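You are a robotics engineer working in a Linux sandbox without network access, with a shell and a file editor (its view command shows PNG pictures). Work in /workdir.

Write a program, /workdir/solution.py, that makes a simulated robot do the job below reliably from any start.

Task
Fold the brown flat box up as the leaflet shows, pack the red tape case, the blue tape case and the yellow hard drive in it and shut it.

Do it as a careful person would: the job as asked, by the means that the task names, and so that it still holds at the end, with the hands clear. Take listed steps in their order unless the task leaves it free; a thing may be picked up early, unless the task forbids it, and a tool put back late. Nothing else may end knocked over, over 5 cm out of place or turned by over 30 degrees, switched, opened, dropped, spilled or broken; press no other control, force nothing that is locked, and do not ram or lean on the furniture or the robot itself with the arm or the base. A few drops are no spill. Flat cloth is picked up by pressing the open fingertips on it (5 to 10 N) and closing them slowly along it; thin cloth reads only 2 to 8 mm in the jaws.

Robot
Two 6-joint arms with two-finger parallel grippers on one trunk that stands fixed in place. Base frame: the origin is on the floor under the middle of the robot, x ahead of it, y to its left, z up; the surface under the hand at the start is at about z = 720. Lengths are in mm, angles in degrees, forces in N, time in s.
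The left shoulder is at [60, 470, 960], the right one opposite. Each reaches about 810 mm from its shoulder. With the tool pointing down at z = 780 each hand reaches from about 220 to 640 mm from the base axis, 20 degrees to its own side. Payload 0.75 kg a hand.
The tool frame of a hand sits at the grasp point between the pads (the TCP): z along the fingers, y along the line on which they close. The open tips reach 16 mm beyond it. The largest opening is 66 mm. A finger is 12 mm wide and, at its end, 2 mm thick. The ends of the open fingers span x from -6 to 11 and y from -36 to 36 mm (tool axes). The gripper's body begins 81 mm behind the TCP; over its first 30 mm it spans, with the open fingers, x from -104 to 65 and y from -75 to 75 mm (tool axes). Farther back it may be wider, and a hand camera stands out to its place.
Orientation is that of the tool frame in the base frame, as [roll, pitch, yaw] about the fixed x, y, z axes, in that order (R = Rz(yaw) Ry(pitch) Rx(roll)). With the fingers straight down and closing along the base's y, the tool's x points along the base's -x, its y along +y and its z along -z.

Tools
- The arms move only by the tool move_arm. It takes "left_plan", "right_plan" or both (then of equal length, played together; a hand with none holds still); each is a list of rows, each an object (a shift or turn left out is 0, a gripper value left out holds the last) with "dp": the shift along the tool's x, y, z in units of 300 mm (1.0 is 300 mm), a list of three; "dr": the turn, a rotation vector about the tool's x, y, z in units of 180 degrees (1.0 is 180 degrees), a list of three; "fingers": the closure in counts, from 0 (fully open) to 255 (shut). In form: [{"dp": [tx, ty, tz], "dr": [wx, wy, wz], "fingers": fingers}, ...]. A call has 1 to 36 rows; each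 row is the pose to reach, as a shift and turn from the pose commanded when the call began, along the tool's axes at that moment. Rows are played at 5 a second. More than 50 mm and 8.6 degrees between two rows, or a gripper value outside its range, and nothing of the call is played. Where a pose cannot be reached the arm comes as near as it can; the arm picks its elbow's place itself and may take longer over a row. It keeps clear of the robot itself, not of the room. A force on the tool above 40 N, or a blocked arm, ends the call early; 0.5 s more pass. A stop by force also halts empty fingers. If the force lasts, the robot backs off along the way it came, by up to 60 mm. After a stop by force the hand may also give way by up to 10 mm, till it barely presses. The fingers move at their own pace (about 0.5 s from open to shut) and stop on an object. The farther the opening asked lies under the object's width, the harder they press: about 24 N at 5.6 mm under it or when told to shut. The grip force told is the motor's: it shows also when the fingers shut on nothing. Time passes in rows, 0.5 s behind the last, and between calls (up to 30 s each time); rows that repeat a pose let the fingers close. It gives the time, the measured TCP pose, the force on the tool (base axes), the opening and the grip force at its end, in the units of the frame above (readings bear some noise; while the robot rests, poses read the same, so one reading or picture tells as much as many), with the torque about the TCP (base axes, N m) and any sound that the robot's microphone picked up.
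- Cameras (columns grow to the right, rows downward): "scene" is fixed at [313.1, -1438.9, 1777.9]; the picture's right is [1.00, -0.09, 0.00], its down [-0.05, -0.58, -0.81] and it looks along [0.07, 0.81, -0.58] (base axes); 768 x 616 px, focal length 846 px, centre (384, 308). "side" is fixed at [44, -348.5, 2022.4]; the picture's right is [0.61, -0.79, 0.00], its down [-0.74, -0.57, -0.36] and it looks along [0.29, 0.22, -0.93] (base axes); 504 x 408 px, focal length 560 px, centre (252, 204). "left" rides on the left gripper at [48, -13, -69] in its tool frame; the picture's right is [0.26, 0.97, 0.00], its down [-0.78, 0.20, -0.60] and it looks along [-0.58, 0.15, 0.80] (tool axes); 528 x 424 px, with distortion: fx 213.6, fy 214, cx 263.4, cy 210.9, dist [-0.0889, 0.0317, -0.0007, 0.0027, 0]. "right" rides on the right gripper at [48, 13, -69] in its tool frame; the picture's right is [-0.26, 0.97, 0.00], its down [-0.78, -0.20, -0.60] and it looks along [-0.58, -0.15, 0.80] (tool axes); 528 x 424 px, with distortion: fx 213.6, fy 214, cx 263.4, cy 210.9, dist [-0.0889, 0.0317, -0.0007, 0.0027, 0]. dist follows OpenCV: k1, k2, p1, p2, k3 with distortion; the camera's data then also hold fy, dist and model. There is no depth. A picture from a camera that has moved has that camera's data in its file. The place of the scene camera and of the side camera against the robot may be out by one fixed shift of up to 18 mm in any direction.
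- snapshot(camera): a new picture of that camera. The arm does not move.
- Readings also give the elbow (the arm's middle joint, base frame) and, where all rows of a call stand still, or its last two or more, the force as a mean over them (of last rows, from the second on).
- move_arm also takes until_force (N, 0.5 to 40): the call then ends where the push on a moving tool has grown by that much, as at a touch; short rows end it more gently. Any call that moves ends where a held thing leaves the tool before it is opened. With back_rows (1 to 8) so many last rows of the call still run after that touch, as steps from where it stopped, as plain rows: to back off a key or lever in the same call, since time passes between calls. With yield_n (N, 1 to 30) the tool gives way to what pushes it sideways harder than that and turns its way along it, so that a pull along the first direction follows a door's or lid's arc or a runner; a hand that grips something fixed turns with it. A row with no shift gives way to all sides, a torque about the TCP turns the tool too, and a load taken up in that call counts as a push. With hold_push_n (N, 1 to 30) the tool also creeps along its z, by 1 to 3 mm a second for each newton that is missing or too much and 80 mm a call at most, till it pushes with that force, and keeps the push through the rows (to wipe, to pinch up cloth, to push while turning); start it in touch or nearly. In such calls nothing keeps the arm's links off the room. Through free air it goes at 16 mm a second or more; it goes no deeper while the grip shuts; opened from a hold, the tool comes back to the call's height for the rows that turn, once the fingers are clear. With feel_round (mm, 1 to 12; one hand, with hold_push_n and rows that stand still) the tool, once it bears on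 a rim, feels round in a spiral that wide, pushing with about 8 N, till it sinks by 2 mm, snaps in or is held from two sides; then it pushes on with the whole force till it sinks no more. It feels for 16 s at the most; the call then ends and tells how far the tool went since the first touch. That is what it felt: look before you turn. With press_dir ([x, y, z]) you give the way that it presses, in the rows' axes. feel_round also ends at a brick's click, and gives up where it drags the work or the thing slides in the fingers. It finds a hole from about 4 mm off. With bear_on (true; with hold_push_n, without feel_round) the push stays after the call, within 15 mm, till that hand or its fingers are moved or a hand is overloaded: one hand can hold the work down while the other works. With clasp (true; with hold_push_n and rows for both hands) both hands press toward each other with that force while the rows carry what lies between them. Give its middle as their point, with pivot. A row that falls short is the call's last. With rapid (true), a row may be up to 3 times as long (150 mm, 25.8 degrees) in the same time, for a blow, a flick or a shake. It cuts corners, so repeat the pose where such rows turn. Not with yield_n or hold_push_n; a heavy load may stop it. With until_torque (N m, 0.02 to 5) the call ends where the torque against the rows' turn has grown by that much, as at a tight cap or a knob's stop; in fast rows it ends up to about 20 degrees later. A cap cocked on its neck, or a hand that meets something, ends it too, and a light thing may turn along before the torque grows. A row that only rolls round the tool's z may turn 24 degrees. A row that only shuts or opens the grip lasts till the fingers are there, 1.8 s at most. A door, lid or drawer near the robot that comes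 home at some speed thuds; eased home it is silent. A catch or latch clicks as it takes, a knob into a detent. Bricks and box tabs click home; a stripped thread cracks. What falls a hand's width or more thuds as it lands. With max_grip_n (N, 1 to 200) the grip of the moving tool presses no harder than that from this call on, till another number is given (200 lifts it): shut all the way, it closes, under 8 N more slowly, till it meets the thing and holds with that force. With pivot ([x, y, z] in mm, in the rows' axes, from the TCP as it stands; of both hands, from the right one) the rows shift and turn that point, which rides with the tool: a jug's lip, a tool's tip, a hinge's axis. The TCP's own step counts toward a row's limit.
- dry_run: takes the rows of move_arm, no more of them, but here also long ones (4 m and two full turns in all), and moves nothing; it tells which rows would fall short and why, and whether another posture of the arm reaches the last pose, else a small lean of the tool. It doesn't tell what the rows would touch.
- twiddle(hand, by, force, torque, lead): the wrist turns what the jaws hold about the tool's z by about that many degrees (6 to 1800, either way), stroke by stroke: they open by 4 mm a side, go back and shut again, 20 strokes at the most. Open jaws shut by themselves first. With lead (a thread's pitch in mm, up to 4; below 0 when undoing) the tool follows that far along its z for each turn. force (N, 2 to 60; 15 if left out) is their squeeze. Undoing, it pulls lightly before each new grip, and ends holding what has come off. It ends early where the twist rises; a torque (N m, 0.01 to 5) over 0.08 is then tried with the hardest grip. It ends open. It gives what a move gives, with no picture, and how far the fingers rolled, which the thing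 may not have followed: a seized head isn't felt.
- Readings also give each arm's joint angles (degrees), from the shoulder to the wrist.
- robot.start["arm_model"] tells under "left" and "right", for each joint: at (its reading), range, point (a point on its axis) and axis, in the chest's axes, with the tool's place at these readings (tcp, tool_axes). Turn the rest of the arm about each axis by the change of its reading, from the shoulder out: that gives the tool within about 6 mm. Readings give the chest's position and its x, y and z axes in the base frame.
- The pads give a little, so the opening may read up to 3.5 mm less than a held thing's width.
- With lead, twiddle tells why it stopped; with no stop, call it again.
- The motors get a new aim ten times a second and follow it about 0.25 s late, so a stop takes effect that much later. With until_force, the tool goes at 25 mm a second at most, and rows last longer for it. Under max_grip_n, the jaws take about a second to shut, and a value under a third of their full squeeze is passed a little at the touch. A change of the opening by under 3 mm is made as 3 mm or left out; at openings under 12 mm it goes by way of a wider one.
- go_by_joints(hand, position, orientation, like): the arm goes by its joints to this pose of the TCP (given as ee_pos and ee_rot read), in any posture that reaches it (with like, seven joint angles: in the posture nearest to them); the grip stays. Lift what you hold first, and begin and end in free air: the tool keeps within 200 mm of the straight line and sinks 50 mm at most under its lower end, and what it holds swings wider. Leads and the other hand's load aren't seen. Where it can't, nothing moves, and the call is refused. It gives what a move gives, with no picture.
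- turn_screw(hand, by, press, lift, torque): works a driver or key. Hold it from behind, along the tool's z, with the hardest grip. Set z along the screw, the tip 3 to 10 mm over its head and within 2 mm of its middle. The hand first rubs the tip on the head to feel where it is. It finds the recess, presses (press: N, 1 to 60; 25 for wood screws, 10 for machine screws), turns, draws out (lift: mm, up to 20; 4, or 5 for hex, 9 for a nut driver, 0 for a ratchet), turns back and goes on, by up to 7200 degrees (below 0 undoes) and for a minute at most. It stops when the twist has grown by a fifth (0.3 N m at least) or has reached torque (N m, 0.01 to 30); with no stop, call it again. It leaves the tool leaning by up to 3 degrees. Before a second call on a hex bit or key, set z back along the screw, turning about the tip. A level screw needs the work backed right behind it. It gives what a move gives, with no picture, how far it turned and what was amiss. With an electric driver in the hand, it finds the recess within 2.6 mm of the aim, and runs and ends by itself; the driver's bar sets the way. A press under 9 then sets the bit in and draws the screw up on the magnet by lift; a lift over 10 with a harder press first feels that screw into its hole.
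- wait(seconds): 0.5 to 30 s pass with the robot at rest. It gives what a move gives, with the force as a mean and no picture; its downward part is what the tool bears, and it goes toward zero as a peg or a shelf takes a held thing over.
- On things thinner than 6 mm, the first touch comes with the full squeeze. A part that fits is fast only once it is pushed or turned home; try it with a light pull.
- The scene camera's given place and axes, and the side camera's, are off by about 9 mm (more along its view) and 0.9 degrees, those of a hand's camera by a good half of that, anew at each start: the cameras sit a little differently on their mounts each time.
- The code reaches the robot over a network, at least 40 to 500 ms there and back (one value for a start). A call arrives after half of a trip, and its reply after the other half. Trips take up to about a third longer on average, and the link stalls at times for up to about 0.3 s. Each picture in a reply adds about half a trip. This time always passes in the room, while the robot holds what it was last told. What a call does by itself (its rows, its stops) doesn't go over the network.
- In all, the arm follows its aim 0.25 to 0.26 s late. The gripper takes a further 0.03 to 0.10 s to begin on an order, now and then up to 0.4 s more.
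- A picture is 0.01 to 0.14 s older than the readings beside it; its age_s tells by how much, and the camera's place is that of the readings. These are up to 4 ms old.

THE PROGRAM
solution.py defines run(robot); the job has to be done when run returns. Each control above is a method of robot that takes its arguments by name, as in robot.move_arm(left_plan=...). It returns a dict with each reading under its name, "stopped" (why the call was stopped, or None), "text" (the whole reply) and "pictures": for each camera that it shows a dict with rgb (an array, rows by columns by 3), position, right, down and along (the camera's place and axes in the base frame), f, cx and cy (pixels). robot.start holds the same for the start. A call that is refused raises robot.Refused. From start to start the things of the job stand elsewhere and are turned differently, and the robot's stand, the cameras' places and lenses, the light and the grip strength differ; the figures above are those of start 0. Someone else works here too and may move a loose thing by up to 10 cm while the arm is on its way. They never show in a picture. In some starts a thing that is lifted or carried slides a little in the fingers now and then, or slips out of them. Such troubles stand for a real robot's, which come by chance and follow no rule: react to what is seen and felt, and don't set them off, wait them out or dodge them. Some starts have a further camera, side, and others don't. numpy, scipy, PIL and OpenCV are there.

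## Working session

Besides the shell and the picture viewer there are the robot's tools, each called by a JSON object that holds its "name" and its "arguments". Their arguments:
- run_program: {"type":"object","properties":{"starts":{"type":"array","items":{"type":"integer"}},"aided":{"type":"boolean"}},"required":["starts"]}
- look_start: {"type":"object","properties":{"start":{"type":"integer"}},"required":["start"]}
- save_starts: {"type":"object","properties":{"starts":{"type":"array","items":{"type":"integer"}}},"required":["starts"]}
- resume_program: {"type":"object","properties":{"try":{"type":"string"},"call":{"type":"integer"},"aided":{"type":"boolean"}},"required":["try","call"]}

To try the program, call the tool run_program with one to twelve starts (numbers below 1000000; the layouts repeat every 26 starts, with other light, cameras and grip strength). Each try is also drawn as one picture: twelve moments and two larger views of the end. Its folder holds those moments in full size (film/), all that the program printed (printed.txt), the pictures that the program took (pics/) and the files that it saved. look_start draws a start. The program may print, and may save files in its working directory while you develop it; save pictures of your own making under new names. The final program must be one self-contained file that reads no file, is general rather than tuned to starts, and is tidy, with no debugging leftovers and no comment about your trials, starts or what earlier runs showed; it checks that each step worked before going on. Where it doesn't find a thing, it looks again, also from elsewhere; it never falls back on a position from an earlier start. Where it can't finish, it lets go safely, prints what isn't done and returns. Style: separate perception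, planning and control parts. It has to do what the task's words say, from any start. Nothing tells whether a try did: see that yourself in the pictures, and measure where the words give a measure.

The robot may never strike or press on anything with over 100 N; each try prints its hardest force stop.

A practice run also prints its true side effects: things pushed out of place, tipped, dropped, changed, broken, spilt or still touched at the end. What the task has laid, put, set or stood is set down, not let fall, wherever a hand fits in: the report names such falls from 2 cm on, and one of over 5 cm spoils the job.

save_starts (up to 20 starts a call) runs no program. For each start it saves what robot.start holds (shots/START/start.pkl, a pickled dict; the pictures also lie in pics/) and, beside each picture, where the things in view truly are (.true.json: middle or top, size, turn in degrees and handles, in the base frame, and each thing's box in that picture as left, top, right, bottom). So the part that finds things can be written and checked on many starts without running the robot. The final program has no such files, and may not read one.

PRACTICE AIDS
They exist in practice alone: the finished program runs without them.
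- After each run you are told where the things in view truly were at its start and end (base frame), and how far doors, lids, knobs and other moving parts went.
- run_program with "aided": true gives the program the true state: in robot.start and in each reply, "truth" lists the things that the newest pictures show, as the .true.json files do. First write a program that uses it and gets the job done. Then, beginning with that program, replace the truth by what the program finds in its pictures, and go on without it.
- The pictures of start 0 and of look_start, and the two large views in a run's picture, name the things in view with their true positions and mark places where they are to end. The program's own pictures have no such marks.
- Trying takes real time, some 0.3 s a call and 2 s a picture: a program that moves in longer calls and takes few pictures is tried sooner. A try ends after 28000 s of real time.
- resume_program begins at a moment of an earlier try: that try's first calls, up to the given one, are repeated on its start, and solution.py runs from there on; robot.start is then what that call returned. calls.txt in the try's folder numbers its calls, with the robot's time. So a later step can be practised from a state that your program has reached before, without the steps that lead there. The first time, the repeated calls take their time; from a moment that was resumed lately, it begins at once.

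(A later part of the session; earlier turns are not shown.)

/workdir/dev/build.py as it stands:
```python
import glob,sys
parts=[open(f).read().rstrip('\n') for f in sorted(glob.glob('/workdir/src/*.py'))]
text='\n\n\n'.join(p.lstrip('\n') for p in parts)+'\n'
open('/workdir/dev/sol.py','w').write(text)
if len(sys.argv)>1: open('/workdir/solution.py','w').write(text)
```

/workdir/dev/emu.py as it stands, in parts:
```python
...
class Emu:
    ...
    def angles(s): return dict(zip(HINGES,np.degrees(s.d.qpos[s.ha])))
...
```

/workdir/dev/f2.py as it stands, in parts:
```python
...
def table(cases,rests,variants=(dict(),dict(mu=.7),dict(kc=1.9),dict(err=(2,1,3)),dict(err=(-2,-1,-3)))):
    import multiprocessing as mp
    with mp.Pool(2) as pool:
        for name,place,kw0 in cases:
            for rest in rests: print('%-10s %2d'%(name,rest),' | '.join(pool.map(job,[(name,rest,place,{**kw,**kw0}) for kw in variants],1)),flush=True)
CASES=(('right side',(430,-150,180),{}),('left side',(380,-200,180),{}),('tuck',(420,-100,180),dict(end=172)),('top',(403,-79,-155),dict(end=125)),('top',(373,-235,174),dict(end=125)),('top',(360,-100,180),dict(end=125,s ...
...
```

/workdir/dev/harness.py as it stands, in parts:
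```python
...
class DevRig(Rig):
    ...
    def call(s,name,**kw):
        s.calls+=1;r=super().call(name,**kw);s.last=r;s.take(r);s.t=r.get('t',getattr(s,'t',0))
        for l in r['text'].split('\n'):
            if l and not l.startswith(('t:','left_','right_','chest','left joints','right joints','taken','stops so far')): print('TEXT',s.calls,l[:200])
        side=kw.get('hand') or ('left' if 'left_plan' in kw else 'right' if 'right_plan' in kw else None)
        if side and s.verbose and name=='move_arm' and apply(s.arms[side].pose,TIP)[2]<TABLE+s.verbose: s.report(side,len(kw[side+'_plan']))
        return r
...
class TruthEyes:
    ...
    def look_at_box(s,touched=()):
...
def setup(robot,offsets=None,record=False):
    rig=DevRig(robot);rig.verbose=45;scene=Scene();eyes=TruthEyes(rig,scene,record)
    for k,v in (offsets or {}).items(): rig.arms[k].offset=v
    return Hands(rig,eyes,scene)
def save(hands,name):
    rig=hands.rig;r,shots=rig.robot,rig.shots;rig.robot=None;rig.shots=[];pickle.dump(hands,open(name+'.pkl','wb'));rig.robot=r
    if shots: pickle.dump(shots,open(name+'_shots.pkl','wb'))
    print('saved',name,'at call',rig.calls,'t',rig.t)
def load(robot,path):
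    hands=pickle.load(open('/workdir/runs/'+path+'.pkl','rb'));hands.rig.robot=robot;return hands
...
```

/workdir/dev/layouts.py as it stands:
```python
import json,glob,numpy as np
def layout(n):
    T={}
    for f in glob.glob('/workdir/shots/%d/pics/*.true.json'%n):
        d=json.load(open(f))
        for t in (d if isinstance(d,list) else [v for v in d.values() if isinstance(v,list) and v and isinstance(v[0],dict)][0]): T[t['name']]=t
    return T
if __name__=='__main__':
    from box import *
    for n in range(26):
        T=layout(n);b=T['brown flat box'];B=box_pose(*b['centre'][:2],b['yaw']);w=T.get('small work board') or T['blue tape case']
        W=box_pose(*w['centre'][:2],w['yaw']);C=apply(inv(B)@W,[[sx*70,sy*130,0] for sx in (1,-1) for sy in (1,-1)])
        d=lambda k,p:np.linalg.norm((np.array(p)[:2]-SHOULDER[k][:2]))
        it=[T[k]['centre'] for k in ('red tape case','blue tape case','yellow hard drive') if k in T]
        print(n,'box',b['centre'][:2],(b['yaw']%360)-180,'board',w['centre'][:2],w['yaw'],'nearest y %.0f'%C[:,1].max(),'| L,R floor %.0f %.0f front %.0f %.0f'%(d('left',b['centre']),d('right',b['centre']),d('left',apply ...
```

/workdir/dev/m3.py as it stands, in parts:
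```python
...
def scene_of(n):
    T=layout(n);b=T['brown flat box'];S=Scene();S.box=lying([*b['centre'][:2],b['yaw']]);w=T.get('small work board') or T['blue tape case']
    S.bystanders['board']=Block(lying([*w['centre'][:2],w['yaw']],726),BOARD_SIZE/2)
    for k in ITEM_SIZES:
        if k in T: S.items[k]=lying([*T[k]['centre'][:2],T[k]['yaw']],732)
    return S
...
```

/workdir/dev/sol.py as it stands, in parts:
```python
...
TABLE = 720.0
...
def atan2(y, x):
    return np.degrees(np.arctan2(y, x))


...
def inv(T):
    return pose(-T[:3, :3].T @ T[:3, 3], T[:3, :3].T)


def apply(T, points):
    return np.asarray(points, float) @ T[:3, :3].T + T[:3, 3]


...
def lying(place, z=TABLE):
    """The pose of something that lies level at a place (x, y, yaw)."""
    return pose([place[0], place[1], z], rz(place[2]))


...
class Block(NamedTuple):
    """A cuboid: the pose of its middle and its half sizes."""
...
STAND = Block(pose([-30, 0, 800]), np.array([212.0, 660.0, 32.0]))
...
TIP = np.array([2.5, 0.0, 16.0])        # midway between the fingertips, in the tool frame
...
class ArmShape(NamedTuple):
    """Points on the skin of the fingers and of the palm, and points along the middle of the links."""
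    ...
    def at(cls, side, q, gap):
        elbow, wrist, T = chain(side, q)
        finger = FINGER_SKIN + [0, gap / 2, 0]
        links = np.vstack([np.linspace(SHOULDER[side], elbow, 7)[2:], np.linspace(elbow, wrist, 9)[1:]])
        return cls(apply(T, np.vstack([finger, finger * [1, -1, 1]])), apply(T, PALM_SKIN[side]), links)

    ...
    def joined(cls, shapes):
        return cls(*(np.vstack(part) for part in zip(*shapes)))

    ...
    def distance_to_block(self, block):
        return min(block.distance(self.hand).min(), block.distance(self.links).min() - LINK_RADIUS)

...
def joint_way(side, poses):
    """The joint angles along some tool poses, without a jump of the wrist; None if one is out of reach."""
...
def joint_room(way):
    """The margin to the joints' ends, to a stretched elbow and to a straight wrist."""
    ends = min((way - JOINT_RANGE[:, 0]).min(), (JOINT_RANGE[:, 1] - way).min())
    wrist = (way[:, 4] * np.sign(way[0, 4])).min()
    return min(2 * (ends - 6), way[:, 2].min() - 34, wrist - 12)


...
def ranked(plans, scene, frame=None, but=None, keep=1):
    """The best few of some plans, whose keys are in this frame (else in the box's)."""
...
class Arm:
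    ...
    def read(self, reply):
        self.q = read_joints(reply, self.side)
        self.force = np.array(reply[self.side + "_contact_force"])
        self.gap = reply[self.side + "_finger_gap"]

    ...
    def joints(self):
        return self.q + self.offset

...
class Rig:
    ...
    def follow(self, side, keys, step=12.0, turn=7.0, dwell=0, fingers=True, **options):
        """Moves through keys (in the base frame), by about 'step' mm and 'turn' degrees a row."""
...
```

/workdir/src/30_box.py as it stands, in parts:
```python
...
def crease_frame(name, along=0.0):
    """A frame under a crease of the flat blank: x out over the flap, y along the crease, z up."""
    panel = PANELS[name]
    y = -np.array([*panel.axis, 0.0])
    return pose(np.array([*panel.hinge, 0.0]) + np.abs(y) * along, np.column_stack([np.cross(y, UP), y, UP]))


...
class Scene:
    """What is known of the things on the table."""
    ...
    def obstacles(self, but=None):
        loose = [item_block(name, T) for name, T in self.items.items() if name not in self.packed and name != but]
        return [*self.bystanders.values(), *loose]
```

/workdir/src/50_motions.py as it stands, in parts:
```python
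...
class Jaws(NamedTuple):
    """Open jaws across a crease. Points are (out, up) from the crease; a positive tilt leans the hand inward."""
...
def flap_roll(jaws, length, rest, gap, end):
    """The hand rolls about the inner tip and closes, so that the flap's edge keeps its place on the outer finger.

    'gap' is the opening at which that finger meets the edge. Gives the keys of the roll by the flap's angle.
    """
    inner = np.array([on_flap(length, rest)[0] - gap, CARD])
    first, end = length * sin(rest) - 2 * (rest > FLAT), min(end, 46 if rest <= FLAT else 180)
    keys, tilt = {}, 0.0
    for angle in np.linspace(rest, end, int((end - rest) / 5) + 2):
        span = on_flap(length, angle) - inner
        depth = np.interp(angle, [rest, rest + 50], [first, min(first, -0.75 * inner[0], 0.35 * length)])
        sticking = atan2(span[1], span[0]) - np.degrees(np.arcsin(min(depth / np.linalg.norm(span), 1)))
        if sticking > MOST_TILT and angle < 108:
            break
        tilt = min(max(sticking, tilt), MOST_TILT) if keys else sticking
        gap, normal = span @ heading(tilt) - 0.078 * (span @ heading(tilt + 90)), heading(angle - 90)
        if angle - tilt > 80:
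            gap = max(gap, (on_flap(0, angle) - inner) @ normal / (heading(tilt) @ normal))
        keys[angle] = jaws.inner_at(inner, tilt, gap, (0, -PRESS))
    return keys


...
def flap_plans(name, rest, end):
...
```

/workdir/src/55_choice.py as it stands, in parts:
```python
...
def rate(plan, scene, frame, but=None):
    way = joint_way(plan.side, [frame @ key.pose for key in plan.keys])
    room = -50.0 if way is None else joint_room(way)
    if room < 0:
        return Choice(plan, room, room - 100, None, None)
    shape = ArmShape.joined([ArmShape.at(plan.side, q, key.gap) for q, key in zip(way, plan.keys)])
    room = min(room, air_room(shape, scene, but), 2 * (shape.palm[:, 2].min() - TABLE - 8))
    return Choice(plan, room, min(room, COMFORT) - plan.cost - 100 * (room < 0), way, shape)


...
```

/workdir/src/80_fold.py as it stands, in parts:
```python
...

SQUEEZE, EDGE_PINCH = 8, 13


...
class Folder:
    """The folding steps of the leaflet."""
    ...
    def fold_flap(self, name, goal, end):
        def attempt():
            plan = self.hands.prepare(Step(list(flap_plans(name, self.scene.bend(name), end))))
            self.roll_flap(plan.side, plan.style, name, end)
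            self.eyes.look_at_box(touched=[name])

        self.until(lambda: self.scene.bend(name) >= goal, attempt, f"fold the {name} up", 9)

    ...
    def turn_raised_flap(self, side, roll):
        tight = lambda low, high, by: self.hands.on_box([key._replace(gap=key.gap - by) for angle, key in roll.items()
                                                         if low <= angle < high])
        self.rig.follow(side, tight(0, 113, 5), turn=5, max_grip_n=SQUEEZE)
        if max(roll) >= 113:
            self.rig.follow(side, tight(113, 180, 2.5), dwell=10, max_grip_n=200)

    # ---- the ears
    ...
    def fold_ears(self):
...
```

```bash
cd /workdir; cat dev/harness.py dev/emu.py dev/f1.py dev/f2.py dev/m3.py dev/last.sh dev/mont.py; cat solution.py
```

```text
"""dev harness: truth in place of perception, logging, save/load"""
import sys,pickle,traceback,time
import sol
from sol import *
np.set_printoptions(precision=1,suppress=True,linewidth=220)
NAMES={'front wall':'front','wall top':'top','inner wall':'inner','back wall':'back','lid flap':'tuck','right lid wing':'right wing','left lid wing':'left wing',
 'sideR':'right side','sideL':'left side','fearR':'right front ear','fearL':'left front ear','bearR':'right back ear','bearL':'left back ear','wingR':'right wing','wingL':'left wing'}
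def short(n): return ''.join(w[0] for w in n.split()) if ' ' in n else n[:2]
def things(truth):
    return {NAMES.get(n,n):t for t in truth or [] for n in [t['name'].replace('brown flat box ','').replace('brown flat ','')]}
def hinge_mid(n):
    p=PANELS[n];ax=np.abs(p.axis);on=p.outline[np.abs((p.outline-p.hinge)@ax[::-1])<1]@ax
    return np.r_[np.array(p.hinge)*ax[::-1]+ax*(on.max()+on.min())/2,1.5]
class DevRig(Rig):
    calls=0;verbose=True
    def __init__(s,robot):
        super().__init__(robot);s.known={};s.now={};s.shots=[];s.take(robot.start)
    def take(s,r):
        s.now=things(r.get('truth'));s.known.update(s.now)
    def call(s,name,**kw):
        s.calls+=1;r=super().call(name,**kw);s.last=r;s.take(r);s.t=r.get('t',getattr(s,'t',0))
        for l in r['text'].split('\n'):
            if l and not l.startswith(('t:','left_','right_','chest','left joints','right joints','taken','stops so far')): print('TEXT',s.calls,l[:200])
        side=kw.get('hand') or ('left' if 'left_plan' in kw else 'right' if 'right_plan' in kw else None)
        if side and s.verbose and name=='move_arm' and apply(s.arms[side].pose,TIP)[2]<TABLE+s.verbose: s.report(side,len(kw[side+'_plan']))
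        return r
    def log(s,side,r,tag=''):
        a=s.arms[side];c=joints_for(side,a.command,a.q);T=tool_pose(side,a.q)
        Jr=np.array([rotvec(tool_pose(side,a.q+d)[:3,:3]@T[:3,:3].T) for d in np.eye(6)*1e-3]).T*1e3
        tau=jacobian(side,a.q,np.zeros(3)).T@a.force*np.degrees(1e-3)+Jr.T@np.array(r[side+'_torque'])
        s.__dict__.setdefault('data',[]).append(dict(tag=tag,side=side,cmd=c,q=a.q.copy(),tau=tau,F=a.force.copy(),aim=a.aim.copy(),sense=a.sense.copy(),load=a.load.copy(),push=a.push.copy()))
    def true_angles(s): return {n:s.known[n]['now'] for n in CREASES if n in s.known}
    def true_box(s):
        b=s.known['box'];x=np.array([*b['centre'][:2],b['yaw']]);F=panel_poses({**dict.fromkeys(CREASES,0.),**s.true_angles()})
        ns=[n for n in CREASES if 'pivot' in s.now.get(n,{}) and 'wing' not in n and 'ear' not in n]
        if len(ns)>2 and 'box' in s.now:
            P=np.array([apply(F[n],hinge_mid(n)) for n in ns]+[[0,0,1.5]]);Q=np.array([s.now[n]['pivot'] for n in ns]+[b['centre']])
            x=least_squares(lambda x:(apply(lying(x),P)-Q)[:,:2].ravel(),x).x
        return lying(x)
    def state(s):
        b=s.known.get('box',{});a=s.true_angles();last=getattr(s,'shown',{});ch={n:v for n,v in a.items() if abs(v-last.get(n,0))>=2.5};s.shown={**last,**ch}
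        return 'box %s %s%s %s'%([int(v) for v in b.get('centre',[])[:2]],b.get('yaw'),' tilt%s'%b['tilt'] if b.get('tilt') else '',' '.join('%s=%.0f'%(short(n),v) for n,v in ch.items()))
    def report(s,side,n):
        if 'box' not in s.known: return
        a=s.arms[side];B=s.true_box();f=lambda v:'[%s]'%' '.join('%.0f'%x for x in v)
        print('%d %s%d tip %s miss %s F %s gap %.0f | %s'%(s.calls,side[0],n,f(apply(inv(B)@a.pose,TIP)),f(a.miss@B[:3,:3]),f(a.force@B[:3,:3]),a.gap,s.state()))
class TruthEyes:
    def __init__(s,rig,scene,record=False): s.rig=rig;s.scene=scene;s.record=record
    def look_at_box(s,touched=()):
        rig=s.rig
        for cam in (('left','right','scene','side') if s.record else ('side',)):
            p=rig.picture(cam)
            if s.record: rig.shots.append((rig.calls,cam,p,{k:(a.q.copy(),a.gap) for k,a in rig.arms.items()},rig.true_box(),rig.true_angles()))
        s.scene.box=rig.true_box();s.scene.angles.update(rig.true_angles())
        for n,t in rig.known.items():
            if n in ITEM_SIZES: s.scene.items[n]=lying([*t['centre'][:2],t['yaw']],t['foot_top_z'][0])
            if n=='small work board': s.scene.bystanders['board']=Block(lying([*t['centre'][:2],t['yaw']],726),BOARD_SIZE/2)
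        if touched: print(rig.calls,'look',rig.state())
def setup(robot,offsets=None,record=False):
    rig=DevRig(robot);rig.verbose=45;scene=Scene();eyes=TruthEyes(rig,scene,record)
    for k,v in (offsets or {}).items(): rig.arms[k].offset=v
    return Hands(rig,eyes,scene)
def save(hands,name):
    rig=hands.rig;r,shots=rig.robot,rig.shots;rig.robot=None;rig.shots=[];pickle.dump(hands,open(name+'.pkl','wb'));rig.robot=r
    if shots: pickle.dump(shots,open(name+'_shots.pkl','wb'))
    print('saved',name,'at call',rig.calls,'t',rig.t)
def load(robot,path):
    hands=pickle.load(open('/workdir/runs/'+path+'.pkl','rb'));hands.rig.robot=robot;return hands
def guard(main):
    def run(robot):
        try: main(robot)
        except Exception: traceback.print_exc(file=sys.stdout)
        print(' '*3000)
    return run
"""My own rough physics model of box and arms, with the robot's call interface (design aid only)."""
import mujoco
from clear import *
from ctl import slerp
import sol
STIFF=np.array([5.5,3.4,3.9,1.6,2.,1.]);FRICTION=np.array([.18,.9,.46,.26,.33,.25]);sag=lambda k,q:sol.droop(k,q)[0]
LAG=5
def fmt(a): return ' '.join('%.6g'%v for v in np.ravel(a))
def crease_len(n):
    _,pt,ax,poly=PANELS[n];poly=np.array(poly,float);ax=np.array(ax,float);nr=np.array([-ax[1],ax[0]])
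    on=poly[np.abs((poly-pt)@nr)<1]@ax;return on.max()-on.min()
def xml(place,mu,mut,kc,items):
    meshes=[];M=1e-3
    def panel(n,origin):
        par,pt,ax,poly=PANELS[n];o=np.array([0,0,0.]) if par is None else np.array([pt[0],pt[1],1.5])
        poly=np.array(poly,float)
        if n=='inner': poly=np.array(symmetric([(96.3,-167),(99.1,-126.3)]))
        V=np.array([[x,y,z] for x,y in poly for z in (0,3)])-o;meshes.append('<mesh name="%s" vertex="%s"/>'%(n,fmt(V*M)))
        if par is None: s='<body name="floor" pos="%s" euler="0 0 %g"><freejoint name="box"/>'%(fmt(np.array([place[0],place[1],720])*M),place[2])
        else:
            k=kc/14.5*crease_len(n)*M*57.3
            s='<body name="%s" pos="%s"><joint name="%s" axis="%g %g 0" stiffness="%g" damping="%g" armature="2e-5" range="-90 178"/>'%(n,fmt((o-origin)*M),n,ax[0],ax[1],k,k*.012)
        s+='<geom type="mesh" mesh="%s" density="170" contype="1" conaffinity="3" friction="%g"/>'%(n,mut)
        return s+''.join(panel(c,o) for c,v in PANELS.items() if v[0]==n)+'</body>'
    box=panel('floor',np.zeros(3));arms='';act='';eq=''
    for sg in (1,-1):
        V=[(x,sg*y,16-b) for b,lo,hi in((0,-3.5,8.5),(66,-27,29)) for x in(lo,hi) for y in(.05*b,min(1.6+.42*b,26))]
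        meshes.append('<mesh name="f%d" vertex="%s"/>'%(sg,fmt(np.array(V)*M)))
    for side,s in SIGN.items():
        J=lambda i,ax:'<joint name="%s%d" axis="%s" frictionloss="%g" damping="%g" armature="%g" solreffriction=".005 1" solimpfriction=".99 .999 .001"/>'%(side,i,fmt(ax),FRICTION[i]*STIFF[i],STIFF[i]*57.3*.08,STIFF[i]*.05)
        I='<inertial pos="0 0 0" mass=".2" diaginertia="1e-3 1e-3 1e-3"/>';G='contype="2" conaffinity="0" priority="1" friction="%g" condim="4"'%mu
        F=''.join('<body name="%sf%d" gravcomp="1"><inertial pos="0 0 0" mass=".1" diaginertia="1e-4 1e-4 1e-4"/><joint name="%sf%d" type="slide" axis="0 %d 0" range="-.0003 .034" damping="100" armature="1"/><geom name="%sf%d" type="mesh" mesh="f%d" %s/></body>'%(side,g,side,g,g,side,g,g,G) for g in(1,-1))
        hand='<geom name="%srail" type="box" size=".02 .075 .0135" pos="0 0 -.0865" %s/><geom name="%sbracket" type="box" size=".04 .023 .02" pos="-.076 0 -.12" %s/><geom name="%scam" type="box" size=".013 .013 .011" pos=".052 %g -.075" %s/>'%(side,G,side,G,side,.013*s,G)
        arms+='<body pos="%s" gravcomp="1">%s%s%s<body pos=".06 0 .3" gravcomp="1">%s%s<body pos="0 0 .3" gravcomp="1">%s%s%s%s<body name="%stool" pos="0 0 .1998" gravcomp="1">%s%s%s</body></body></body></body>'%(fmt(SHOULDER[side]*M),I,J(0,[0,0,s]),J(1,[0,1,0]),I,J(2,[0,1,0]),I,J(3,[0,0,s]),J(4,[0,1,0]),J(5,[0,0,s]),side,I,hand,F)
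        act+=''.join('<position joint="%s%d" kp="%g"/>'%(side,i,STIFF[i]*57.3) for i in range(6))+'<position joint="%sf1" kp="17000" forcelimited="true" forcerange="-66 66"/>'%side
        eq+='<joint joint1="%sf1" joint2="%sf-1" solref=".005 1" solimp=".99 .999 .001"/>'%(side,side)
    its=''.join('<body name="item%d" pos="%s" euler="0 0 %g"><freejoint/><geom type="box" size="%s" mass=".07" contype="1" conaffinity="3" friction="%g"/></body>'%(i,fmt(np.array(p)*M),yaw,fmt(np.array(sz)*M/2),mut) for i,(p,yaw,sz) in enumerate(items))
    return '<mujoco><compiler angle="degree"/><option timestep=".002" integrator="implicitfast" cone="elliptic" impratio="10" noslip_iterations="2"/><default><geom solref=".005 1" solimp=".97 .995 .001"/></default><asset>%s</asset><worldbody><geom name="table" type="plane" size="2 2 .1" pos="0 0 .72" contype="1" conaffinity="3" friction="%g"/>%s%s%s</worldbody><actuator>%s</actuator><equality>%s</equality></mujoco>'%(''.join(meshes),mut,box,its,arms,act,eq)
class Emu:
    class Refused(Exception): pass
    def __init__(s,place=(420,-150,180),mu=.9,mut=.55,kc=1.5,angles=None,items=(),park=None):
        s.m=mujoco.MjModel.from_xml_string(xml(place,mu,mut,kc,items));s.d=mujoco.MjData(s.m)
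        s.adr={n:s.m.joint(n).qposadr[0] for n in HINGES};s.ha=np.array(list(s.adr.values()));s.rho=np.zeros(len(s.ha))
        s.qa={k:np.array([s.m.joint(k+str(i)).qposadr[0] for i in range(6)]) for k in SIGN};s.u={k:7*i for i,k in enumerate(SIGN)}
        s.hist={};s.lag=LAG;s.qp={};s.cmd={};s.qc={};s.qf={};s.want={k:66. for k in SIGN};s.fg={k:66. for k in SIGN};s.limit={k:33. for k in SIGN};s.frames=[];s.film=False;s.latched=False;s.peak=0
        for i,n in enumerate(HINGES): s.rho[i]=(angles or {}).get(n,0);s.d.qpos[s.ha[i]]=np.radians(s.rho[i])
        s.jid=np.array([s.m.joint(n).id for n in HINGES]);s.k0=s.m.jnt_stiffness[s.jid].copy();s.far=np.maximum((np.abs(s.rho)+9)/.62,14.5);s.dof={k:np.array([s.m.joint(k+str(i)).dofadr[0] for i in range(6)]) for k in SIGN}
        for k in SIGN:
            s.put(k,ik(k,pose([300,-SIGN[k]*400,1000],np.diag([-1.,1,-1]))))
            for g in(1,-1): s.d.qpos[s.m.joint('%sf%d'%(k,g)).qposadr[0]]=.033
        s.run(.3);s.start=s.reply()
    def put(s,k,q): s.cmd[k]=fk(k,q);s.qc[k]=q.copy();s.qf[k]=q.copy();s.d.qpos[s.qa[k]]=np.radians(q+sag(k,q))
    def angles(s): return dict(zip(HINGES,np.degrees(s.d.qpos[s.ha])))
    def B(s): b=s.d.body('floor');return pose(b.xpos*1e3,b.xmat.reshape(3,3))
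    def gap(s,k): return sum(s.d.qpos[s.m.joint('%sf%d'%(k,g)).qposadr[0]] for g in(1,-1))*1e3
    def force(s,k):
        F=np.zeros(3);f=np.zeros(6)
        for i,c in enumerate(s.d.contact):
            for g,sg in((c.geom1,-1),(c.geom2,1)):
                if s.m.geom(g).name.startswith(k): mujoco.mj_contactForce(s.m,s.d,i,f);F+=sg*c.frame.reshape(3,3).T@f[:3]
        return F
    def run(s,t,to=None):
        s.sag={k:sag(k,s.qc[k]) for k in SIGN}
        play={k:np.zeros(6) for k in SIGN}
        for k in SIGN:
            load=-sol.jacobian(k,s.qc[k],sol.TIP).T@s.force(k)*np.degrees(1e-3)/STIFF;s.m.dof_frictionloss[s.dof[k]]=sol.droop(k,s.qc[k],load)[1]*STIFF
        n=int(round(t/.02));q0={k:v.copy() for k,v in s.qc.items()}
        for i in range(n):
            for k in SIGN:
                if to and k in to: s.qc[k]=q0[k]+(to[k]-q0[k])*(i+1)/n
                s.qf[k]+=(s.qc[k]-s.qf[k])*.13;h=s.hist.setdefault(k,[s.want[k]]*s.lag);h.append(s.want[k]);s.fg[k]+=np.clip(h.pop(0)-s.fg[k],-2.6,2.6)
                s.qp[k]=np.clip(s.qp.get(k,s.qf[k]),s.qf[k]-play[k],s.qf[k]+play[k]);s.d.ctrl[s.u[k]:s.u[k]+6]=np.radians(s.qp[k]+s.sag[k]);s.d.ctrl[s.u[k]+6]=(s.fg[k]-(6 if s.want[k]<.1 else 0))/2e3
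                s.m.actuator_forcerange[s.u[k]+6]=[-2*s.limit[k],2*s.limit[k]]
            th=np.degrees(s.d.qpos[s.ha]);s.far=np.maximum(s.far,np.abs(th));span=.38*s.far+9
            s.rho=np.clip(s.rho,th-span,th+span);s.m.jnt_stiffness[s.jid]=s.k0*14.5/span*np.interp(s.far,[14.5,40],[1,.92])
            s.m.qpos_spring[s.ha]=np.radians(s.rho)
            a=s.angles()
            if not s.latched and abs(a['front']-90)<6 and a['top']+a['inner']>172 and abs(a['top']-90)<20:
                s.latched=True
            if s.latched:
                for h in('front','top','inner'): s.m.qpos_spring[s.adr[h]]=np.pi/2;s.m.jnt_stiffness[s.m.joint(h).id]=8.
            mujoco.mj_step(s.m,s.d,10)
            if s.film and int(round(s.d.time/.02))%10==0: s.frames.append((s.d.time,s.d.geom_xpos.copy(),s.d.geom_xmat.copy(),s.angles()))
        s.peak=max(s.peak,*(np.linalg.norm(s.force(k)) for k in SIGN))
    def reply(s,stopped=None):
        r={'t':s.d.time,'stopped':stopped,'text':'','pictures':{}}
        for k in SIGN:
            q=np.degrees(s.d.qpos[s.qa[k]]);T=fk(k,q)
            r.update({k+'_ee_pos':T[:3,3],k+'_ee_rot':rpy(T[:3,:3]),k+'_joint angles':np.insert(q,2,0),k+'_contact_force':s.force(k),k+'_torque':np.zeros(3),k+'_finger_gap':s.gap(k),k+'_grasp_force':abs(s.d.actuator_force[s.u[k]+6])/2})
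        B=s.B();r['truth']=[{'name':'box','centre':list(B[:3,3]+[0,0,1.5]),'yaw':round(rpy(B[:3,:3])[2],1),'tilt':int(np.degrees(np.arccos(min(1,B[2,2]))))}]+[{'name':n,'now':v} for n,v in s.angles().items()]
        return r
    def move_arm(s,left_plan=None,right_plan=None,max_grip_n=None,**kw):
        plans={k:p for k,p in(('left',left_plan),('right',right_plan)) if p};base={k:s.cmd[k] for k in plans}
        for k in plans:
            if max_grip_n: s.limit[k]=min(33,max_grip_n)
        for i in range(len(list(plans.values())[0])):
            to={}
            for k,p in plans.items():
                row=p[i];s.cmd[k]=base[k]@pose(np.array(row['dp'])*300,from_rotvec(np.array(row['dr'])*180));to[k]=ik(k,s.cmd[k],s.qc[k])
                if 'fingers' in row:
                    w=66*(1-row['fingers']/255);d=w-s.want[k]
                    if abs(d)>=3 or w<.1: s.want[k]=w
                    elif abs(d)>=1.5: s.want[k]=min(66,s.want[k]+3*np.sign(d))
            s.run(.2,to)
            for k in plans:
                if np.linalg.norm(s.force(k))>40:
                    for k in plans: q=np.degrees(s.d.qpos[s.qa[k]]);s.qc[k]=q;s.cmd[k]=fk(k,q)
                    s.run(.5);return s.reply('force limit in row %d'%(i+1))
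        s.run(.9);return s.reply()
    def go_by_joints(s,hand,position,orientation,like):
        q=np.delete(like,2);s.cmd[hand]=fk(hand,q);s.run(1.,{hand:q});s.run(.8);return s.reply()
    def wait(s,seconds): s.run(seconds);return s.reply()
    def snapshot(s,camera): return {'stopped':None,'text':'','truth':s.reply()['truth'],'pictures':{camera:None}}
    def draw(s,name,view,centre,n=12,scale=2.,size=(330,290),frames=None,cols=4,only=None):
        """view: rows right, up of the picture, in the base frame."""
        frames=frames or s.frames;view=np.array(view,float);tiles=[]
        for i in np.linspace(0,len(frames)-1,n).round().astype(int):
            t,X,Rm,a=frames[i];im=np.full((size[1],size[0],3),255,'u1');px=lambda P:(((P-centre)@view.T*[1,-1]*scale+np.array(size)/2)*16).astype('i4')
            if abs(view[1][2])>.9: y=px(np.array([[0,0,720.]]))[0,1]//16;cv2.line(im,(0,y),(size[0],y),(150,150,150))
            for g in range(1,s.m.ngeom):
                nm=s.m.geom(g).name or s.m.body(s.m.geom_bodyid[g]).name;hand=nm.startswith(('left','right'))
                if only and not hand and not nm.startswith(only): continue
                if s.m.geom_dataid[g]>=0: m=s.m.geom_dataid[g];V=s.m.mesh_vert[s.m.mesh_vertadr[m]:s.m.mesh_vertadr[m]+s.m.mesh_vertnum[m]]
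                else: V=np.array([[x,y,z] for x in(-1,1) for y in(-1,1) for z in(-1,1)])*s.m.geom_size[g]
                cv2.polylines(im,[cv2.convexHull(px((V@Rm[g].reshape(3,3).T+X[g])*1e3))],True,(200,0,0) if hand else (0,140,0) if 'ear' in nm else (0,0,200) if 'wing' in nm else (20,70,130),1,cv2.LINE_AA,4)
            cv2.putText(im,'%.1f '%t+' '.join('%s%.0f'%(k[:2]+k[-1]*(k[-1] in'RL'),v) for k,v in a.items() if abs(v)>3 and (not only or k.startswith(only)))[:50],(2,12),0,.36,(0,0,0));cv2.rectangle(im,(0,0),(size[0]-1,size[1]-1),(0,0,0));tiles.append(im)
        cv2.imwrite('/workdir/viz/'+name+'.png',np.vstack([np.hstack(tiles[i:i+cols]) for i in range(0,n,cols)]))
from harness import *
from emu import Emu
t0=time.time()
place=eval(sys.argv[1]) if len(sys.argv)>1 else (400,-77,-178)
robot=Emu(place);robot.film=True;hands=setup(robot);F=Folder(hands);hands.eyes.look_at_box();hands.rig.verbose=0
hands.scene.bystanders['board']=Block(lying([521,272,28],726),BOARD_SIZE/2)
def T(s): print('==',s,'%.0f s real %.0f'%(robot.d.time,time.time()-t0),flush=True)
F.fold_flap('right side',79,158);F.fold_flap('left side',79,158);T('sides')
F.fold_ears();T('ears')
F.close_front();T('front')
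F.fold_flap('right wing',74,142);F.fold_flap('left wing',74,142);F.fold_flap('tuck',94,172);T('flaps')
robot.frames=[];F.raise_lid();T('lid');C=robot.B()@crease_frame('back');robot.draw('a',[C[:3,0],[0,0,1]],apply(C,[20,0,130]),n=12,scale=.8,only=('floor','back','lid','tuck','front','wingR'))
robot.frames=[];F.shut();T('shut');C=robot.B()@crease_frame('back');robot.draw('b',[C[:3,0],[0,0,1]],apply(C,[0,0,130]),n=16,scale=.8,only=('floor','back','lid','tuck','front','wingR'))
from harness import *
from emu import Emu
EM={v:k for k,v in NAMES.items() if k[-1] in 'RL'}
def trial(name,rest,place,side='right',mu=.9,kc=1.5,err=(0,0,0),end=158,film=None,verbose=0):
    n=EM.get(name,name);A={n:rest}
    if name=='front': A['top']=60
    robot=Emu(place,mu=mu,kc=kc,angles=A);robot.film=True;hands=setup(robot);F=Folder(hands);hands.rig.verbose=verbose;hands.eyes.look_at_box()
    plans=[p for p in flap_plans(name,rest,end) if p.side==side];c=ranked(plans,hands.scene)[0]
    if c.room<0: return 'unreachable    '
    hands.rig.jump(side,c.joints[0]);robot.frames=[]
    B0=hands.scene.box;C=B0@c.plan.style.crease;hands.scene.box=pose(C[:3,0]*err[0]+UP*err[1])@B0;hands.scene.angles[name]=rest+err[2]
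    import io,contextlib
    with contextlib.redirect_stdout(sys.stdout if verbose else io.StringIO()) as o:
        try: F.roll_flap(side,c.plan.style,name,end);tag=''
        except Mishap as e: tag='!'
    if not verbose and 'the ' in o.getvalue(): tag+='?'
    if film: robot.draw(film,[C[:3,0],[0,0,1]],apply(C,[0,0,40]),n=20,cols=5,size=(280,220),scale=2,only=('floor','lid','front','inner',n))
    return '%3.0f>%3.0f%s d%2.0f F%2.0f'%(max(f[3][n] for f in robot.frames),robot.angles()[n],tag,np.linalg.norm((robot.B()-B0)[:2,3]),robot.peak)
def job(a): return trial(a[0],a[1],a[2],**a[3])
def table(cases,rests,variants=(dict(),dict(mu=.7),dict(kc=1.9),dict(err=(2,1,3)),dict(err=(-2,-1,-3)))):
    import multiprocessing as mp
    with mp.Pool(2) as pool:
        for name,place,kw0 in cases:
            for rest in rests: print('%-10s %2d'%(name,rest),' | '.join(pool.map(job,[(name,rest,place,{**kw,**kw0}) for kw in variants],1)),flush=True)
CASES=(('right side',(430,-150,180),{}),('left side',(380,-200,180),{}),('tuck',(420,-100,180),dict(end=172)),('top',(403,-79,-155),dict(end=125)),('top',(373,-235,174),dict(end=125)),('top',(360,-100,180),dict(end=125,side='left')))
if __name__=='__main__': table(CASES,(0,12,20,35,50))
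from harness import *
from layouts import layout
def scene_of(n):
    T=layout(n);b=T['brown flat box'];S=Scene();S.box=lying([*b['centre'][:2],b['yaw']]);w=T.get('small work board') or T['blue tape case']
    S.bystanders['board']=Block(lying([*w['centre'][:2],w['yaw']],726),BOARD_SIZE/2)
    for k in ITEM_SIZES:
        if k in T: S.items[k]=lying([*T[k]['centre'][:2],T[k]['yaw']],732)
    return S
if __name__=='__main__':
  for n in range(26):
    S=scene_of(n);here=place_of(S.box);flat=box_room(S,here)
    S.angles.update({k:85. for k in CREASES if 'ear' in k or 'side' in k},front=20,top=60)
    P=list(front_plans('left',20));best=[]
    for turns in ((0,),(0,-10,10,-20,20,-30,30)):
      got='none'
      for place,cost in itertools.chain([(here,0)],places_for_box(S,turns)):
        c=ranked(P,replace(S,box=lying(place)))[0]
        if c.room>5: got='%s cost %.0f'%((place-here).round(),cost);break
      best.append(got)
    print(n,np.r_[here[:2],wrap(here[2]-180)].round(),'board',place_of(S.bystanders['board'].pose).round(),'room flat %.0f'%flat,best)
#!/bin/bash
d=$(ls -d /workdir/runs/* | tail -${1:-1} | head -1); echo $d; grep -v '^ *$' $d/printed.txt | cut -c1-${2:-260}
import sys,cv2,numpy as np
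def mont(files,out='/workdir/viz/m.png',cols=2,w=600):
    T=[]
    for f in files:
        im=cv2.imread(f) if isinstance(f,str) else f
        im=cv2.resize(im,(w,int(w*.803)),interpolation=cv2.INTER_AREA if im.shape[1]>w else cv2.INTER_CUBIC)
        if isinstance(f,str): im=(255*(im/255.)**.65).astype('u1');cv2.putText(im,f.split('/')[-1],(4,14),0,.5,(0,255,255))
        T.append(im)
    while len(T)%cols: T.append(T[0]*0)
    cv2.imwrite(out,np.vstack([np.hstack(T[i:i+cols]) for i in range(0,len(T),cols)]))
if __name__=='__main__': mont(sys.argv[1:])
import sys; sys.path.insert(0,'/workdir/dev')
from harness import *
@guard
def run(robot):
    hands=load(robot,'028_start17/top');rig=hands.rig;F=Folder(hands);S=hands.scene
    F.fold_flap('front',14,60)
    rest=S.angles['front']
    P=list(front_plans('left',rest));step=Step([p._replace(keys=p.keys[:-2]) for p in P],FLOOR_HOLDS)
    hands.make_room([step,Step(P)])
    jaws=hands.prepare(step).style;rig.verbose=150;print(jaws,hands.hold.keys[-1].pose)
    save(hands,'held')
    keys=hands.on_box(front_raise(jaws,rest))
    rig.grip('left',OPEN,rows=1);rig.follow('left',keys[:2],step=20);rig.settle('left',2.5)
    for k in keys[2:]: rig.follow('left',[k],step=8)
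    hands.eyes.look_at_box()
    for i,k in enumerate(hands.on_box(front_roll(jaws))):
        rig.follow('left',[k],step=8)
        if i==4: hands.eyes.look_at_box();hands.let_go();hands.park('right');save(hands,'rolled')
    hands.eyes.look_at_box()
    rig.grip('left',0);print(rig.true_angles(),rig.heard);hands.eyes.look_at_box()
    rig.grip('left',30);hands.rise('left');hands.let_go();hands.eyes.look_at_box(['front']);print(rig.true_angles())
    save(hands,'front')
```

```bash
cd /workdir; sed -i 's/min(end, 46 if rest <= FLAT else 180)/min(end, 56 if rest <= FLAT else 180)/' src/50_motions.py; python3 dev/build.py; cd dev; cat > f5.py <<'E'
from f2 import *
table([CASES[0],CASES[1],CASES[3],CASES[4]],(0,9))
for name,rest,end,place,side in (('tuck',20,172,(420,-100,180),'right'),('top',0,125,(360,-100,180),'left')):
    S=Scene(box=lying(place));c=ranked([p for p in flap_plans(name,rest,end) if p.side==side],S)[0]
    print(name,c.room,joint_way(side,[S.box@k.pose for k in c.plan.keys]))
E
time python3 f5.py
```

```text
right side  0  55> 26 d18 F31 |  48> 22 d14 F30 |  55> 26 d16 F31 |  53> 24 d 8 F30 |  56> 26 d 3 F33
right side  9  58> 27 d 5 F35 |  52> 23 d 2 F30 |  58> 27 d 5 F31 |  69> 33 d 2 F21 |  60> 28 d 6 F25
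left side   0  45> 21 d 8 F23 |  39> 16 d 4 F25 |  50> 22 d 8 F23 |  42> 18 d 8 F23 |  50> 23 d 9 F25
left side   9  51> 22 d 1 F24 |  49> 21 d 7 F23 |  53> 24 d 2 F27 |  56> 27 d 7 F34 |  57> 26 d13 F28
top         0  28> 10 d10 F23 |  36> 13 d 3 F23 |  27>  9 d12 F23 |  29>  9 d12 F23 |  30> 10 d 9 F24
top         9  43> 17 d 1 F24 |  49> 21 d 5 F25 |  40> 15 d 1 F26 |  43> 18 d 3 F30 |  40> 16 d 2 F25
top         0  30> 11 d10 F25 |  25>  7 d 5 F25 |  29> 10 d10 F26 |  24>  7 d 7 F24 |  30> 11 d13 F26
top         9  40> 16 d 4 F23 |  43> 17 d 5 F24 |  41> 16 d 3 F30 |  40> 18 d 9 F29 |  39> 16 d 6 F24
tuck -0.33546448766506387 [[  17.7   16.4  128.   -10.2   21.3 -153.1]
 [  17.7   26.3  128.   -18.5   11.7 -144.5]
 [  20.    26.5  127.1  -28.4   14.7 -133.4]
 [  28.6   28.9  121.9  -44.7   31.  -114.4]
 [  35.8   34.4  115.   -48.3   47.5 -109.5]
 [  41.3   42.3  106.5  -50.1   63.2 -108.4]
 [  42.9   45.6  103.2  -50.3   67.5 -108.3]
 [  43.3   46.6  102.3  -50.    67.6 -108.1]
 [  43.6   47.3  101.5  -49.8   67.7 -108. ]
 [  33.5   23.2  117.8  -42.8   50.1 -118.9]]
top -50.0 None
real	0m46.195s
user	1m18.129s
sys	0m0.142s
```

```bash
cd /workdir; python3 - <<'E'
import re
p='src/80_fold.py';s=open(p).read()
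s=s.replace("""            self.rig.follow(side, tight(113, 180, 2.5), dwell=10, max_grip_n=200)
""","""            self.rig.follow(side, tight(113, 180, 2.5), max_grip_n=200)
            self.rig.call("wait", seconds=SETTING)
""").replace("SQUEEZE, EDGE_PINCH = 8, 13","SQUEEZE, EDGE_PINCH = 8, 13\nSETTING = 8.0       # seconds for which a crease is held bent, so that it springs back less")
open(p,'w').write(s)
E
python3 dev/build.py; cat > solution.py <<'E'
import sys; sys.path.insert(0,'/workdir/dev')
from harness import *
@guard
def run(robot):
    import exp
    t0=time.time()
    old,kw=pickle.load(open('/workdir/runs/007_start17/cal.pkl','rb'))
    hands=setup(robot,{k:a.offset for k,a in old.arm.items()},record=True);rig=hands.rig;rig.calls=34;F=Folder(hands);S=hands.scene
    S.bystanders['leads']=Block(lying([600,-520,2],724),np.array([210,120,5.]))
    hands.eyes.look_at_box();rig.verbose=0
    for n in ('right side','left side'):
        F.fold_flap(n,70,160);print('==',n,rig.t,time.time()-t0)
    save(hands,'sides');rig.verbose=45
    F.fold_ears();print(rig.t,time.time()-t0);save(hands,'ears')
E
```

```text
(no output)
```

{"name": "resume_program", "arguments": {"try": "007_start17", "call": 34, "aided": true}}

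```text
start 17: the program ran to its end; ended at 94 s after 65 calls; force stops 0; side effects: none; picture: runs/031_start17/film.png
truly, at the start (base frame, mm): brown flat box middle [400.0, -77.0, 721.0], turned -178.0 degrees; red tape case middle [481.0, 347.0, 740.0], turned 28.0 degrees; brown flat box inside top [400.0, -79.0, 723.0], turned -178.0 degrees; blue tape case middle [521.0, 272.0, 740.0], turned 28.0 degrees; yellow hard drive middle [561.0, 197.0, 740.0], turned 28.0 degrees; brown flat box right side middle [277.0, -81.0, 721.0], turned to 0.0 degrees (shut 90.0, open 0.0); brown flat box right front ear middle [274.0, 19.0, 721.0], turned to -0.0 degrees (shut 90.0, open 0.0); brown flat box right back ear middle [280.0, -178.0, 721.0], turned to 0.0 degrees (shut 90.0, open 0.0); brown flat box front wall middle [397.0, 21.0, 721.0], turned to -0.0 degrees (shut 90.0, open 0.0); brown flat box wall top middle [397.0, 46.0, 721.0], turned to -0.0 degrees (shut 90.0, open 0.0); brown flat box back wall middle [403.0, -176.0, 721.0], turned to -0.0 degrees (shut 90.0, open 0.0); brown flat box inner wall middle [396.0, 70.0, 721.0], turned to 0.0 degrees (shut 90.0, open 0.0); brown flat box right lid wing middle [293.0, -275.0, 721.0], turned to 0.0 degrees (shut 90.0, open 0.0); brown flat box lid middle [406.0, -269.0, 721.0], turned to 0.0 degrees (shut 90.0, open 0.0); brown flat box left side middle [523.0, -74.0, 721.0], turned to 0.0 degrees (shut 90.0, open 0.0); small work board middle [521.0, 272.0, 726.0], turned 28.0 degrees
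truly, at the end (base frame, mm): brown flat box middle [398.0, -76.0, 721.0], turned -178.0 degrees; red tape case middle [481.0, 347.0, 740.0], turned 28.0 degrees; brown flat box inside top [398.0, -78.0, 723.0], turned -178.0 degrees; blue tape case middle [521.0, 272.0, 740.0], turned 28.0 degrees; yellow hard drive middle [561.0, 197.0, 740.0], turned 28.0 degrees; brown flat box right side middle [281.0, -80.0, 737.0], turned to 46.2 degrees (shut 90.0, open 0.0); brown flat box right back ear middle [285.0, -177.0, 737.0], turned to 0.1 degrees (shut 90.0, open 0.0); brown flat box right front ear middle [278.0, 21.0, 737.0], turned to -0.0 degrees (shut 90.0, open 0.0); brown flat box back wall middle [401.0, -174.0, 722.0], turned to 0.1 degrees (shut 90.0, open 0.0); brown flat box front wall middle [395.0, 22.0, 722.0], turned to 0.3 degrees (shut 90.0, open 0.0); brown flat box wall top middle [394.0, 47.0, 722.0], turned to -0.0 degrees (shut 90.0, open 0.0); brown flat box inner wall middle [393.0, 72.0, 722.0], turned to -0.0 degrees (shut 90.0, open 0.0); brown flat box right lid wing middle [291.0, -273.0, 722.0], turned to 0.0 degrees (shut 90.0, open 0.0); brown flat box lid middle [404.0, -267.0, 722.0], turned to -0.1 degrees (shut 90.0, open 0.0); brown flat box left side middle [521.0, -72.0, 722.0], turned to 0.1 degrees (shut 90.0, open 0.0); brown flat box left back ear middle [524.0, -170.0, 722.0], turned to 0.0 degrees (shut 90.0, open 0.0)
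truly, parts that move: brown flat box right side turns from 90 (shut) to 0 (open) degrees: 0 at the start, 0 to 94.1 on the way, 46.2 at the end; brown flat box right front ear turns from 90 (shut) to 0 (open) degrees: -0 at the start, -0 to -0 on the way, -0 at the end; brown flat box right back ear turns from 90 (shut) to 0 (open) degrees: 0 at the start, 0 to 0.1 on the way, 0.1 at the end; brown flat box front wall turns from 90 (shut) to 0 (open) degrees: -0 at the start, -0 to 0.3 on the way, 0.3 at the end; brown flat box wall top turns from 90 (shut) to 0 (open) degrees: -0 at the start, -0 to -0 on the way, -0 at the end; brown flat box back wall turns from 90 (shut) to 0 (open) degrees: -0 at the start, -0 to 0.1 on the way, 0.1 at the end; brown flat box inner wall turns from 90 (shut) to 0 (open) degrees: 0 at the start, 0 to 0 on the way, -0 at the end; brown flat box right lid wing turns from 90 (shut) to 0 (open) degrees: 0 at the start, 0 to 0 on the way, 0 at the end
```

```bash
/workdir/dev/last.sh 1 170
```

```text
/workdir/runs/031_start17
54 look box [397, -77] -178.0 rs=23
70 look box [398, -76] -178.0 rs=46
fold the right side up: no hand can get at the work
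fold the right side up: no hand can get at the work
fold the right side up: no hand can get at the work
fold the right side up: no hand can get at the work
fold the right side up: no hand can get at the work
fold the right side up: no hand can get at the work
fold the right side up: no hand can get at the work
Traceback (most recent call last):
  File "/workdir/dev/harness.py", line 71, in run
    try: main(robot)
         ~~~~^^^^^^^
  File "solution.py", line 12, in run
    F.fold_flap(n,70,160);print('==',n,rig.t,time.time()-t0)
    ~~~~~~~~~~~^^^^^^^^^^
  File "/workdir/dev/sol.py", line 1214, in fold_flap
    self.until(lambda: self.scene.bend(name) >= goal, attempt, f"fold the {name} up", 9)
    ~~~~~~~~~~^^^^^^^^^^^^^^^^^^^^^^^^^^^^^^^^^^^^^^^^^^^^^^^^^^^^^^^^^^^^^^^^^^^^^^^^^^
  File "/workdir/dev/sol.py", line 1204, in until
    raise Stuck(f"could not {what}")
sol.Stuck: could not fold the right side up
```

```bash
cd /workdir/dev; cat > f5.py <<'E'
from harness import *
from m3 import scene_of
def why(plan,scene):
    way=joint_way(plan.side,[scene.box@k.pose for k in plan.keys])
    if way is None: return 'no ik'
    sh=ArmShape.joined([ArmShape.at(plan.side,q,k.gap) for q,k in zip(way,plan.keys)])
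    return dict(joint=round(joint_room(way)),stand=round(sh.distance_to_block(STAND)-15),obst=[round(sh.distance_to_block(b)-6) for b in scene.obstacles()],palm=round(2*(sh.palm[:,2].min()-TABLE-8)))
if __name__=='__main__':
  S=scene_of(17);S.box=lying([398,-76,-178]);S.angles['right side']=46
  for end in (140,150,160):
    for c in ranked(list(flap_plans('right side',46,end)),S,keep=3): print(end,c.plan.side,c.plan.cost,c.room,why(c.plan,S))
  j=Jaws(crease_frame('right side'),1,0)
  for a,k in flap_roll(j,43.5,46,59,160).items():
    T=inv(j.crease)@k.pose;print(round(a),round(k.gap,1),apply(T,TIP).round(1),round(atan2(T[0,2],-T[2,2])))
E
python3 f5.py
```

```text
140 right 5.0 0.46587155916085976 {'joint': 1, 'stand': 19, 'obst': [155, 299, 232, 177], 'palm': 0}
140 right 7.0 0.46587155916017764 {'joint': 8, 'stand': 20, 'obst': [178, 329, 260, 202], 'palm': 0}
140 right 2.0 -5.346775153577255 {'joint': -5, 'stand': 19, 'obst': [199, 346, 282, 228], 'palm': 7}
150 right 2.0 -6.229550591262523 {'joint': -6, 'stand': 19, 'obst': [198, 346, 281, 227], 'palm': 4}
150 right 7.0 -6.313477889284002 {'joint': -6, 'stand': 18, 'obst': [170, 310, 249, 197], 'palm': -4}
150 right 5.0 -2.4370863465110233 {'joint': 0, 'stand': 19, 'obst': [154, 299, 231, 176], 'palm': -2}
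160 right 5.0 -0.46078280431640906 {'joint': 0, 'stand': 19, 'obst': [153, 298, 231, 175], 'palm': -6}
160 right 2.0 -7.174808188063423 {'joint': -7, 'stand': 19, 'obst': [197, 345, 281, 226], 'palm': 1}
160 right 7.0 -7.246166038454248 {'joint': -7, 'stand': 18, 'obst': [169, 310, 248, 196], 'palm': -7}
46 56.4 [0.5 0.  2.7] -1
51 55.9 [0.2 0.  4.7] 3
56 55.2 [-0.4  0.   6.6] 7
61 54.3 [-1.1  0.   8.4] 11
66 53.4 [-2.   0.  10.1] 15
71 52.3 [-3.1  0.  11.7] 20
76 51.0 [-4.3  0.  13.2] 24
81 49.7 [-5.7  0.  14.6] 28
86 48.3 [-7.2  0.  15.8] 32
91 46.8 [-8.9  0.  16.9] 36
96 45.1 [-10.6   0.   17.8] 41
101 42.9 [-12.2   0.   17.9] 44
105 40.6 [-13.8   0.   17.8] 47
110 37.9 [-15.3   0.   17.3] 49
115 34.5 [-16.4   0.   16. ] 49
120 30.9 [-17.6   0.   14.7] 49
125 27.2 [-18.8   0.   13.3] 49
130 23.5 [-20.    0.   11.9] 49
135 20.0 [-21.1   0.   10.5] 49
140 18.1 [-21.8   0.    9.8] 49
145 16.2 [-22.4   0.    9.1] 49
150 14.3 [-23.    0.    8.4] 49
155 12.3 [-23.7   0.    7.6] 49
160 10.2 [-24.3   0.    6.9] 49
```

```bash
cd /workdir; sed -i 's/2 \* (shape.palm\[:, 2\].min() - TABLE - 8))/4 * (shape.palm[:, 2].min() - TABLE - 3.5))/' src/55_choice.py; python3 dev/build.py; cd dev; python3 - <<'E'
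from f5 import *
S=scene_of(17);S.angles['right side']=46
for place in ([398,-76,-178],[398,-140,180],[440,-76,180],[440,-140,180],[400,-200,180],[470,-200,180]):
  S.box=lying(place)
  for n in ('right side','left side'):
    c=ranked(list(flap_plans(n,46,160)),S)[0];print(place,n,c.plan.side,c.plan.cost,round(c.room),c.joints.max(0).round() if c.joints is not None else '')
E
```

```text
[398, -76, -178] right side right 7.0 6 [ 53.  61. 112.  39.  87. -53.]
[398, -76, -178] left side right 5.0 3 [52. 61. 99. 15. 64. 64.]
[398, -140, 180] right side right 2.0 10 [ 52.  59. 115.  26.  93. 143.]
[398, -140, 180] left side right 2.0 15 [ 50.  54. 108.   1.  67.  52.]
[440, -76, 180] right side right 7.0 -5 
[440, -76, 180] left side right 5.0 -15 
[440, -140, 180] right side right 7.0 7 [ 42.  60. 117.  35.  90. -64.]
[440, -140, 180] left side right 2.0 2 [ 46.  63. 100.   1.  76.  45.]
[400, -200, 180] right side right 0.0 14 [ 49.  57. 120.  24.  91. 140.]
[400, -200, 180] left side right 2.0 15 [ 50.  55. 107.   1.  68.  52.]
[470, -200, 180] right side right 7.0 6 [ 32.  61. 120.  30.  94. -72.]
[470, -200, 180] left side right 2.0 4 [ 37.  62. 105.   0.  75.  53.]
```

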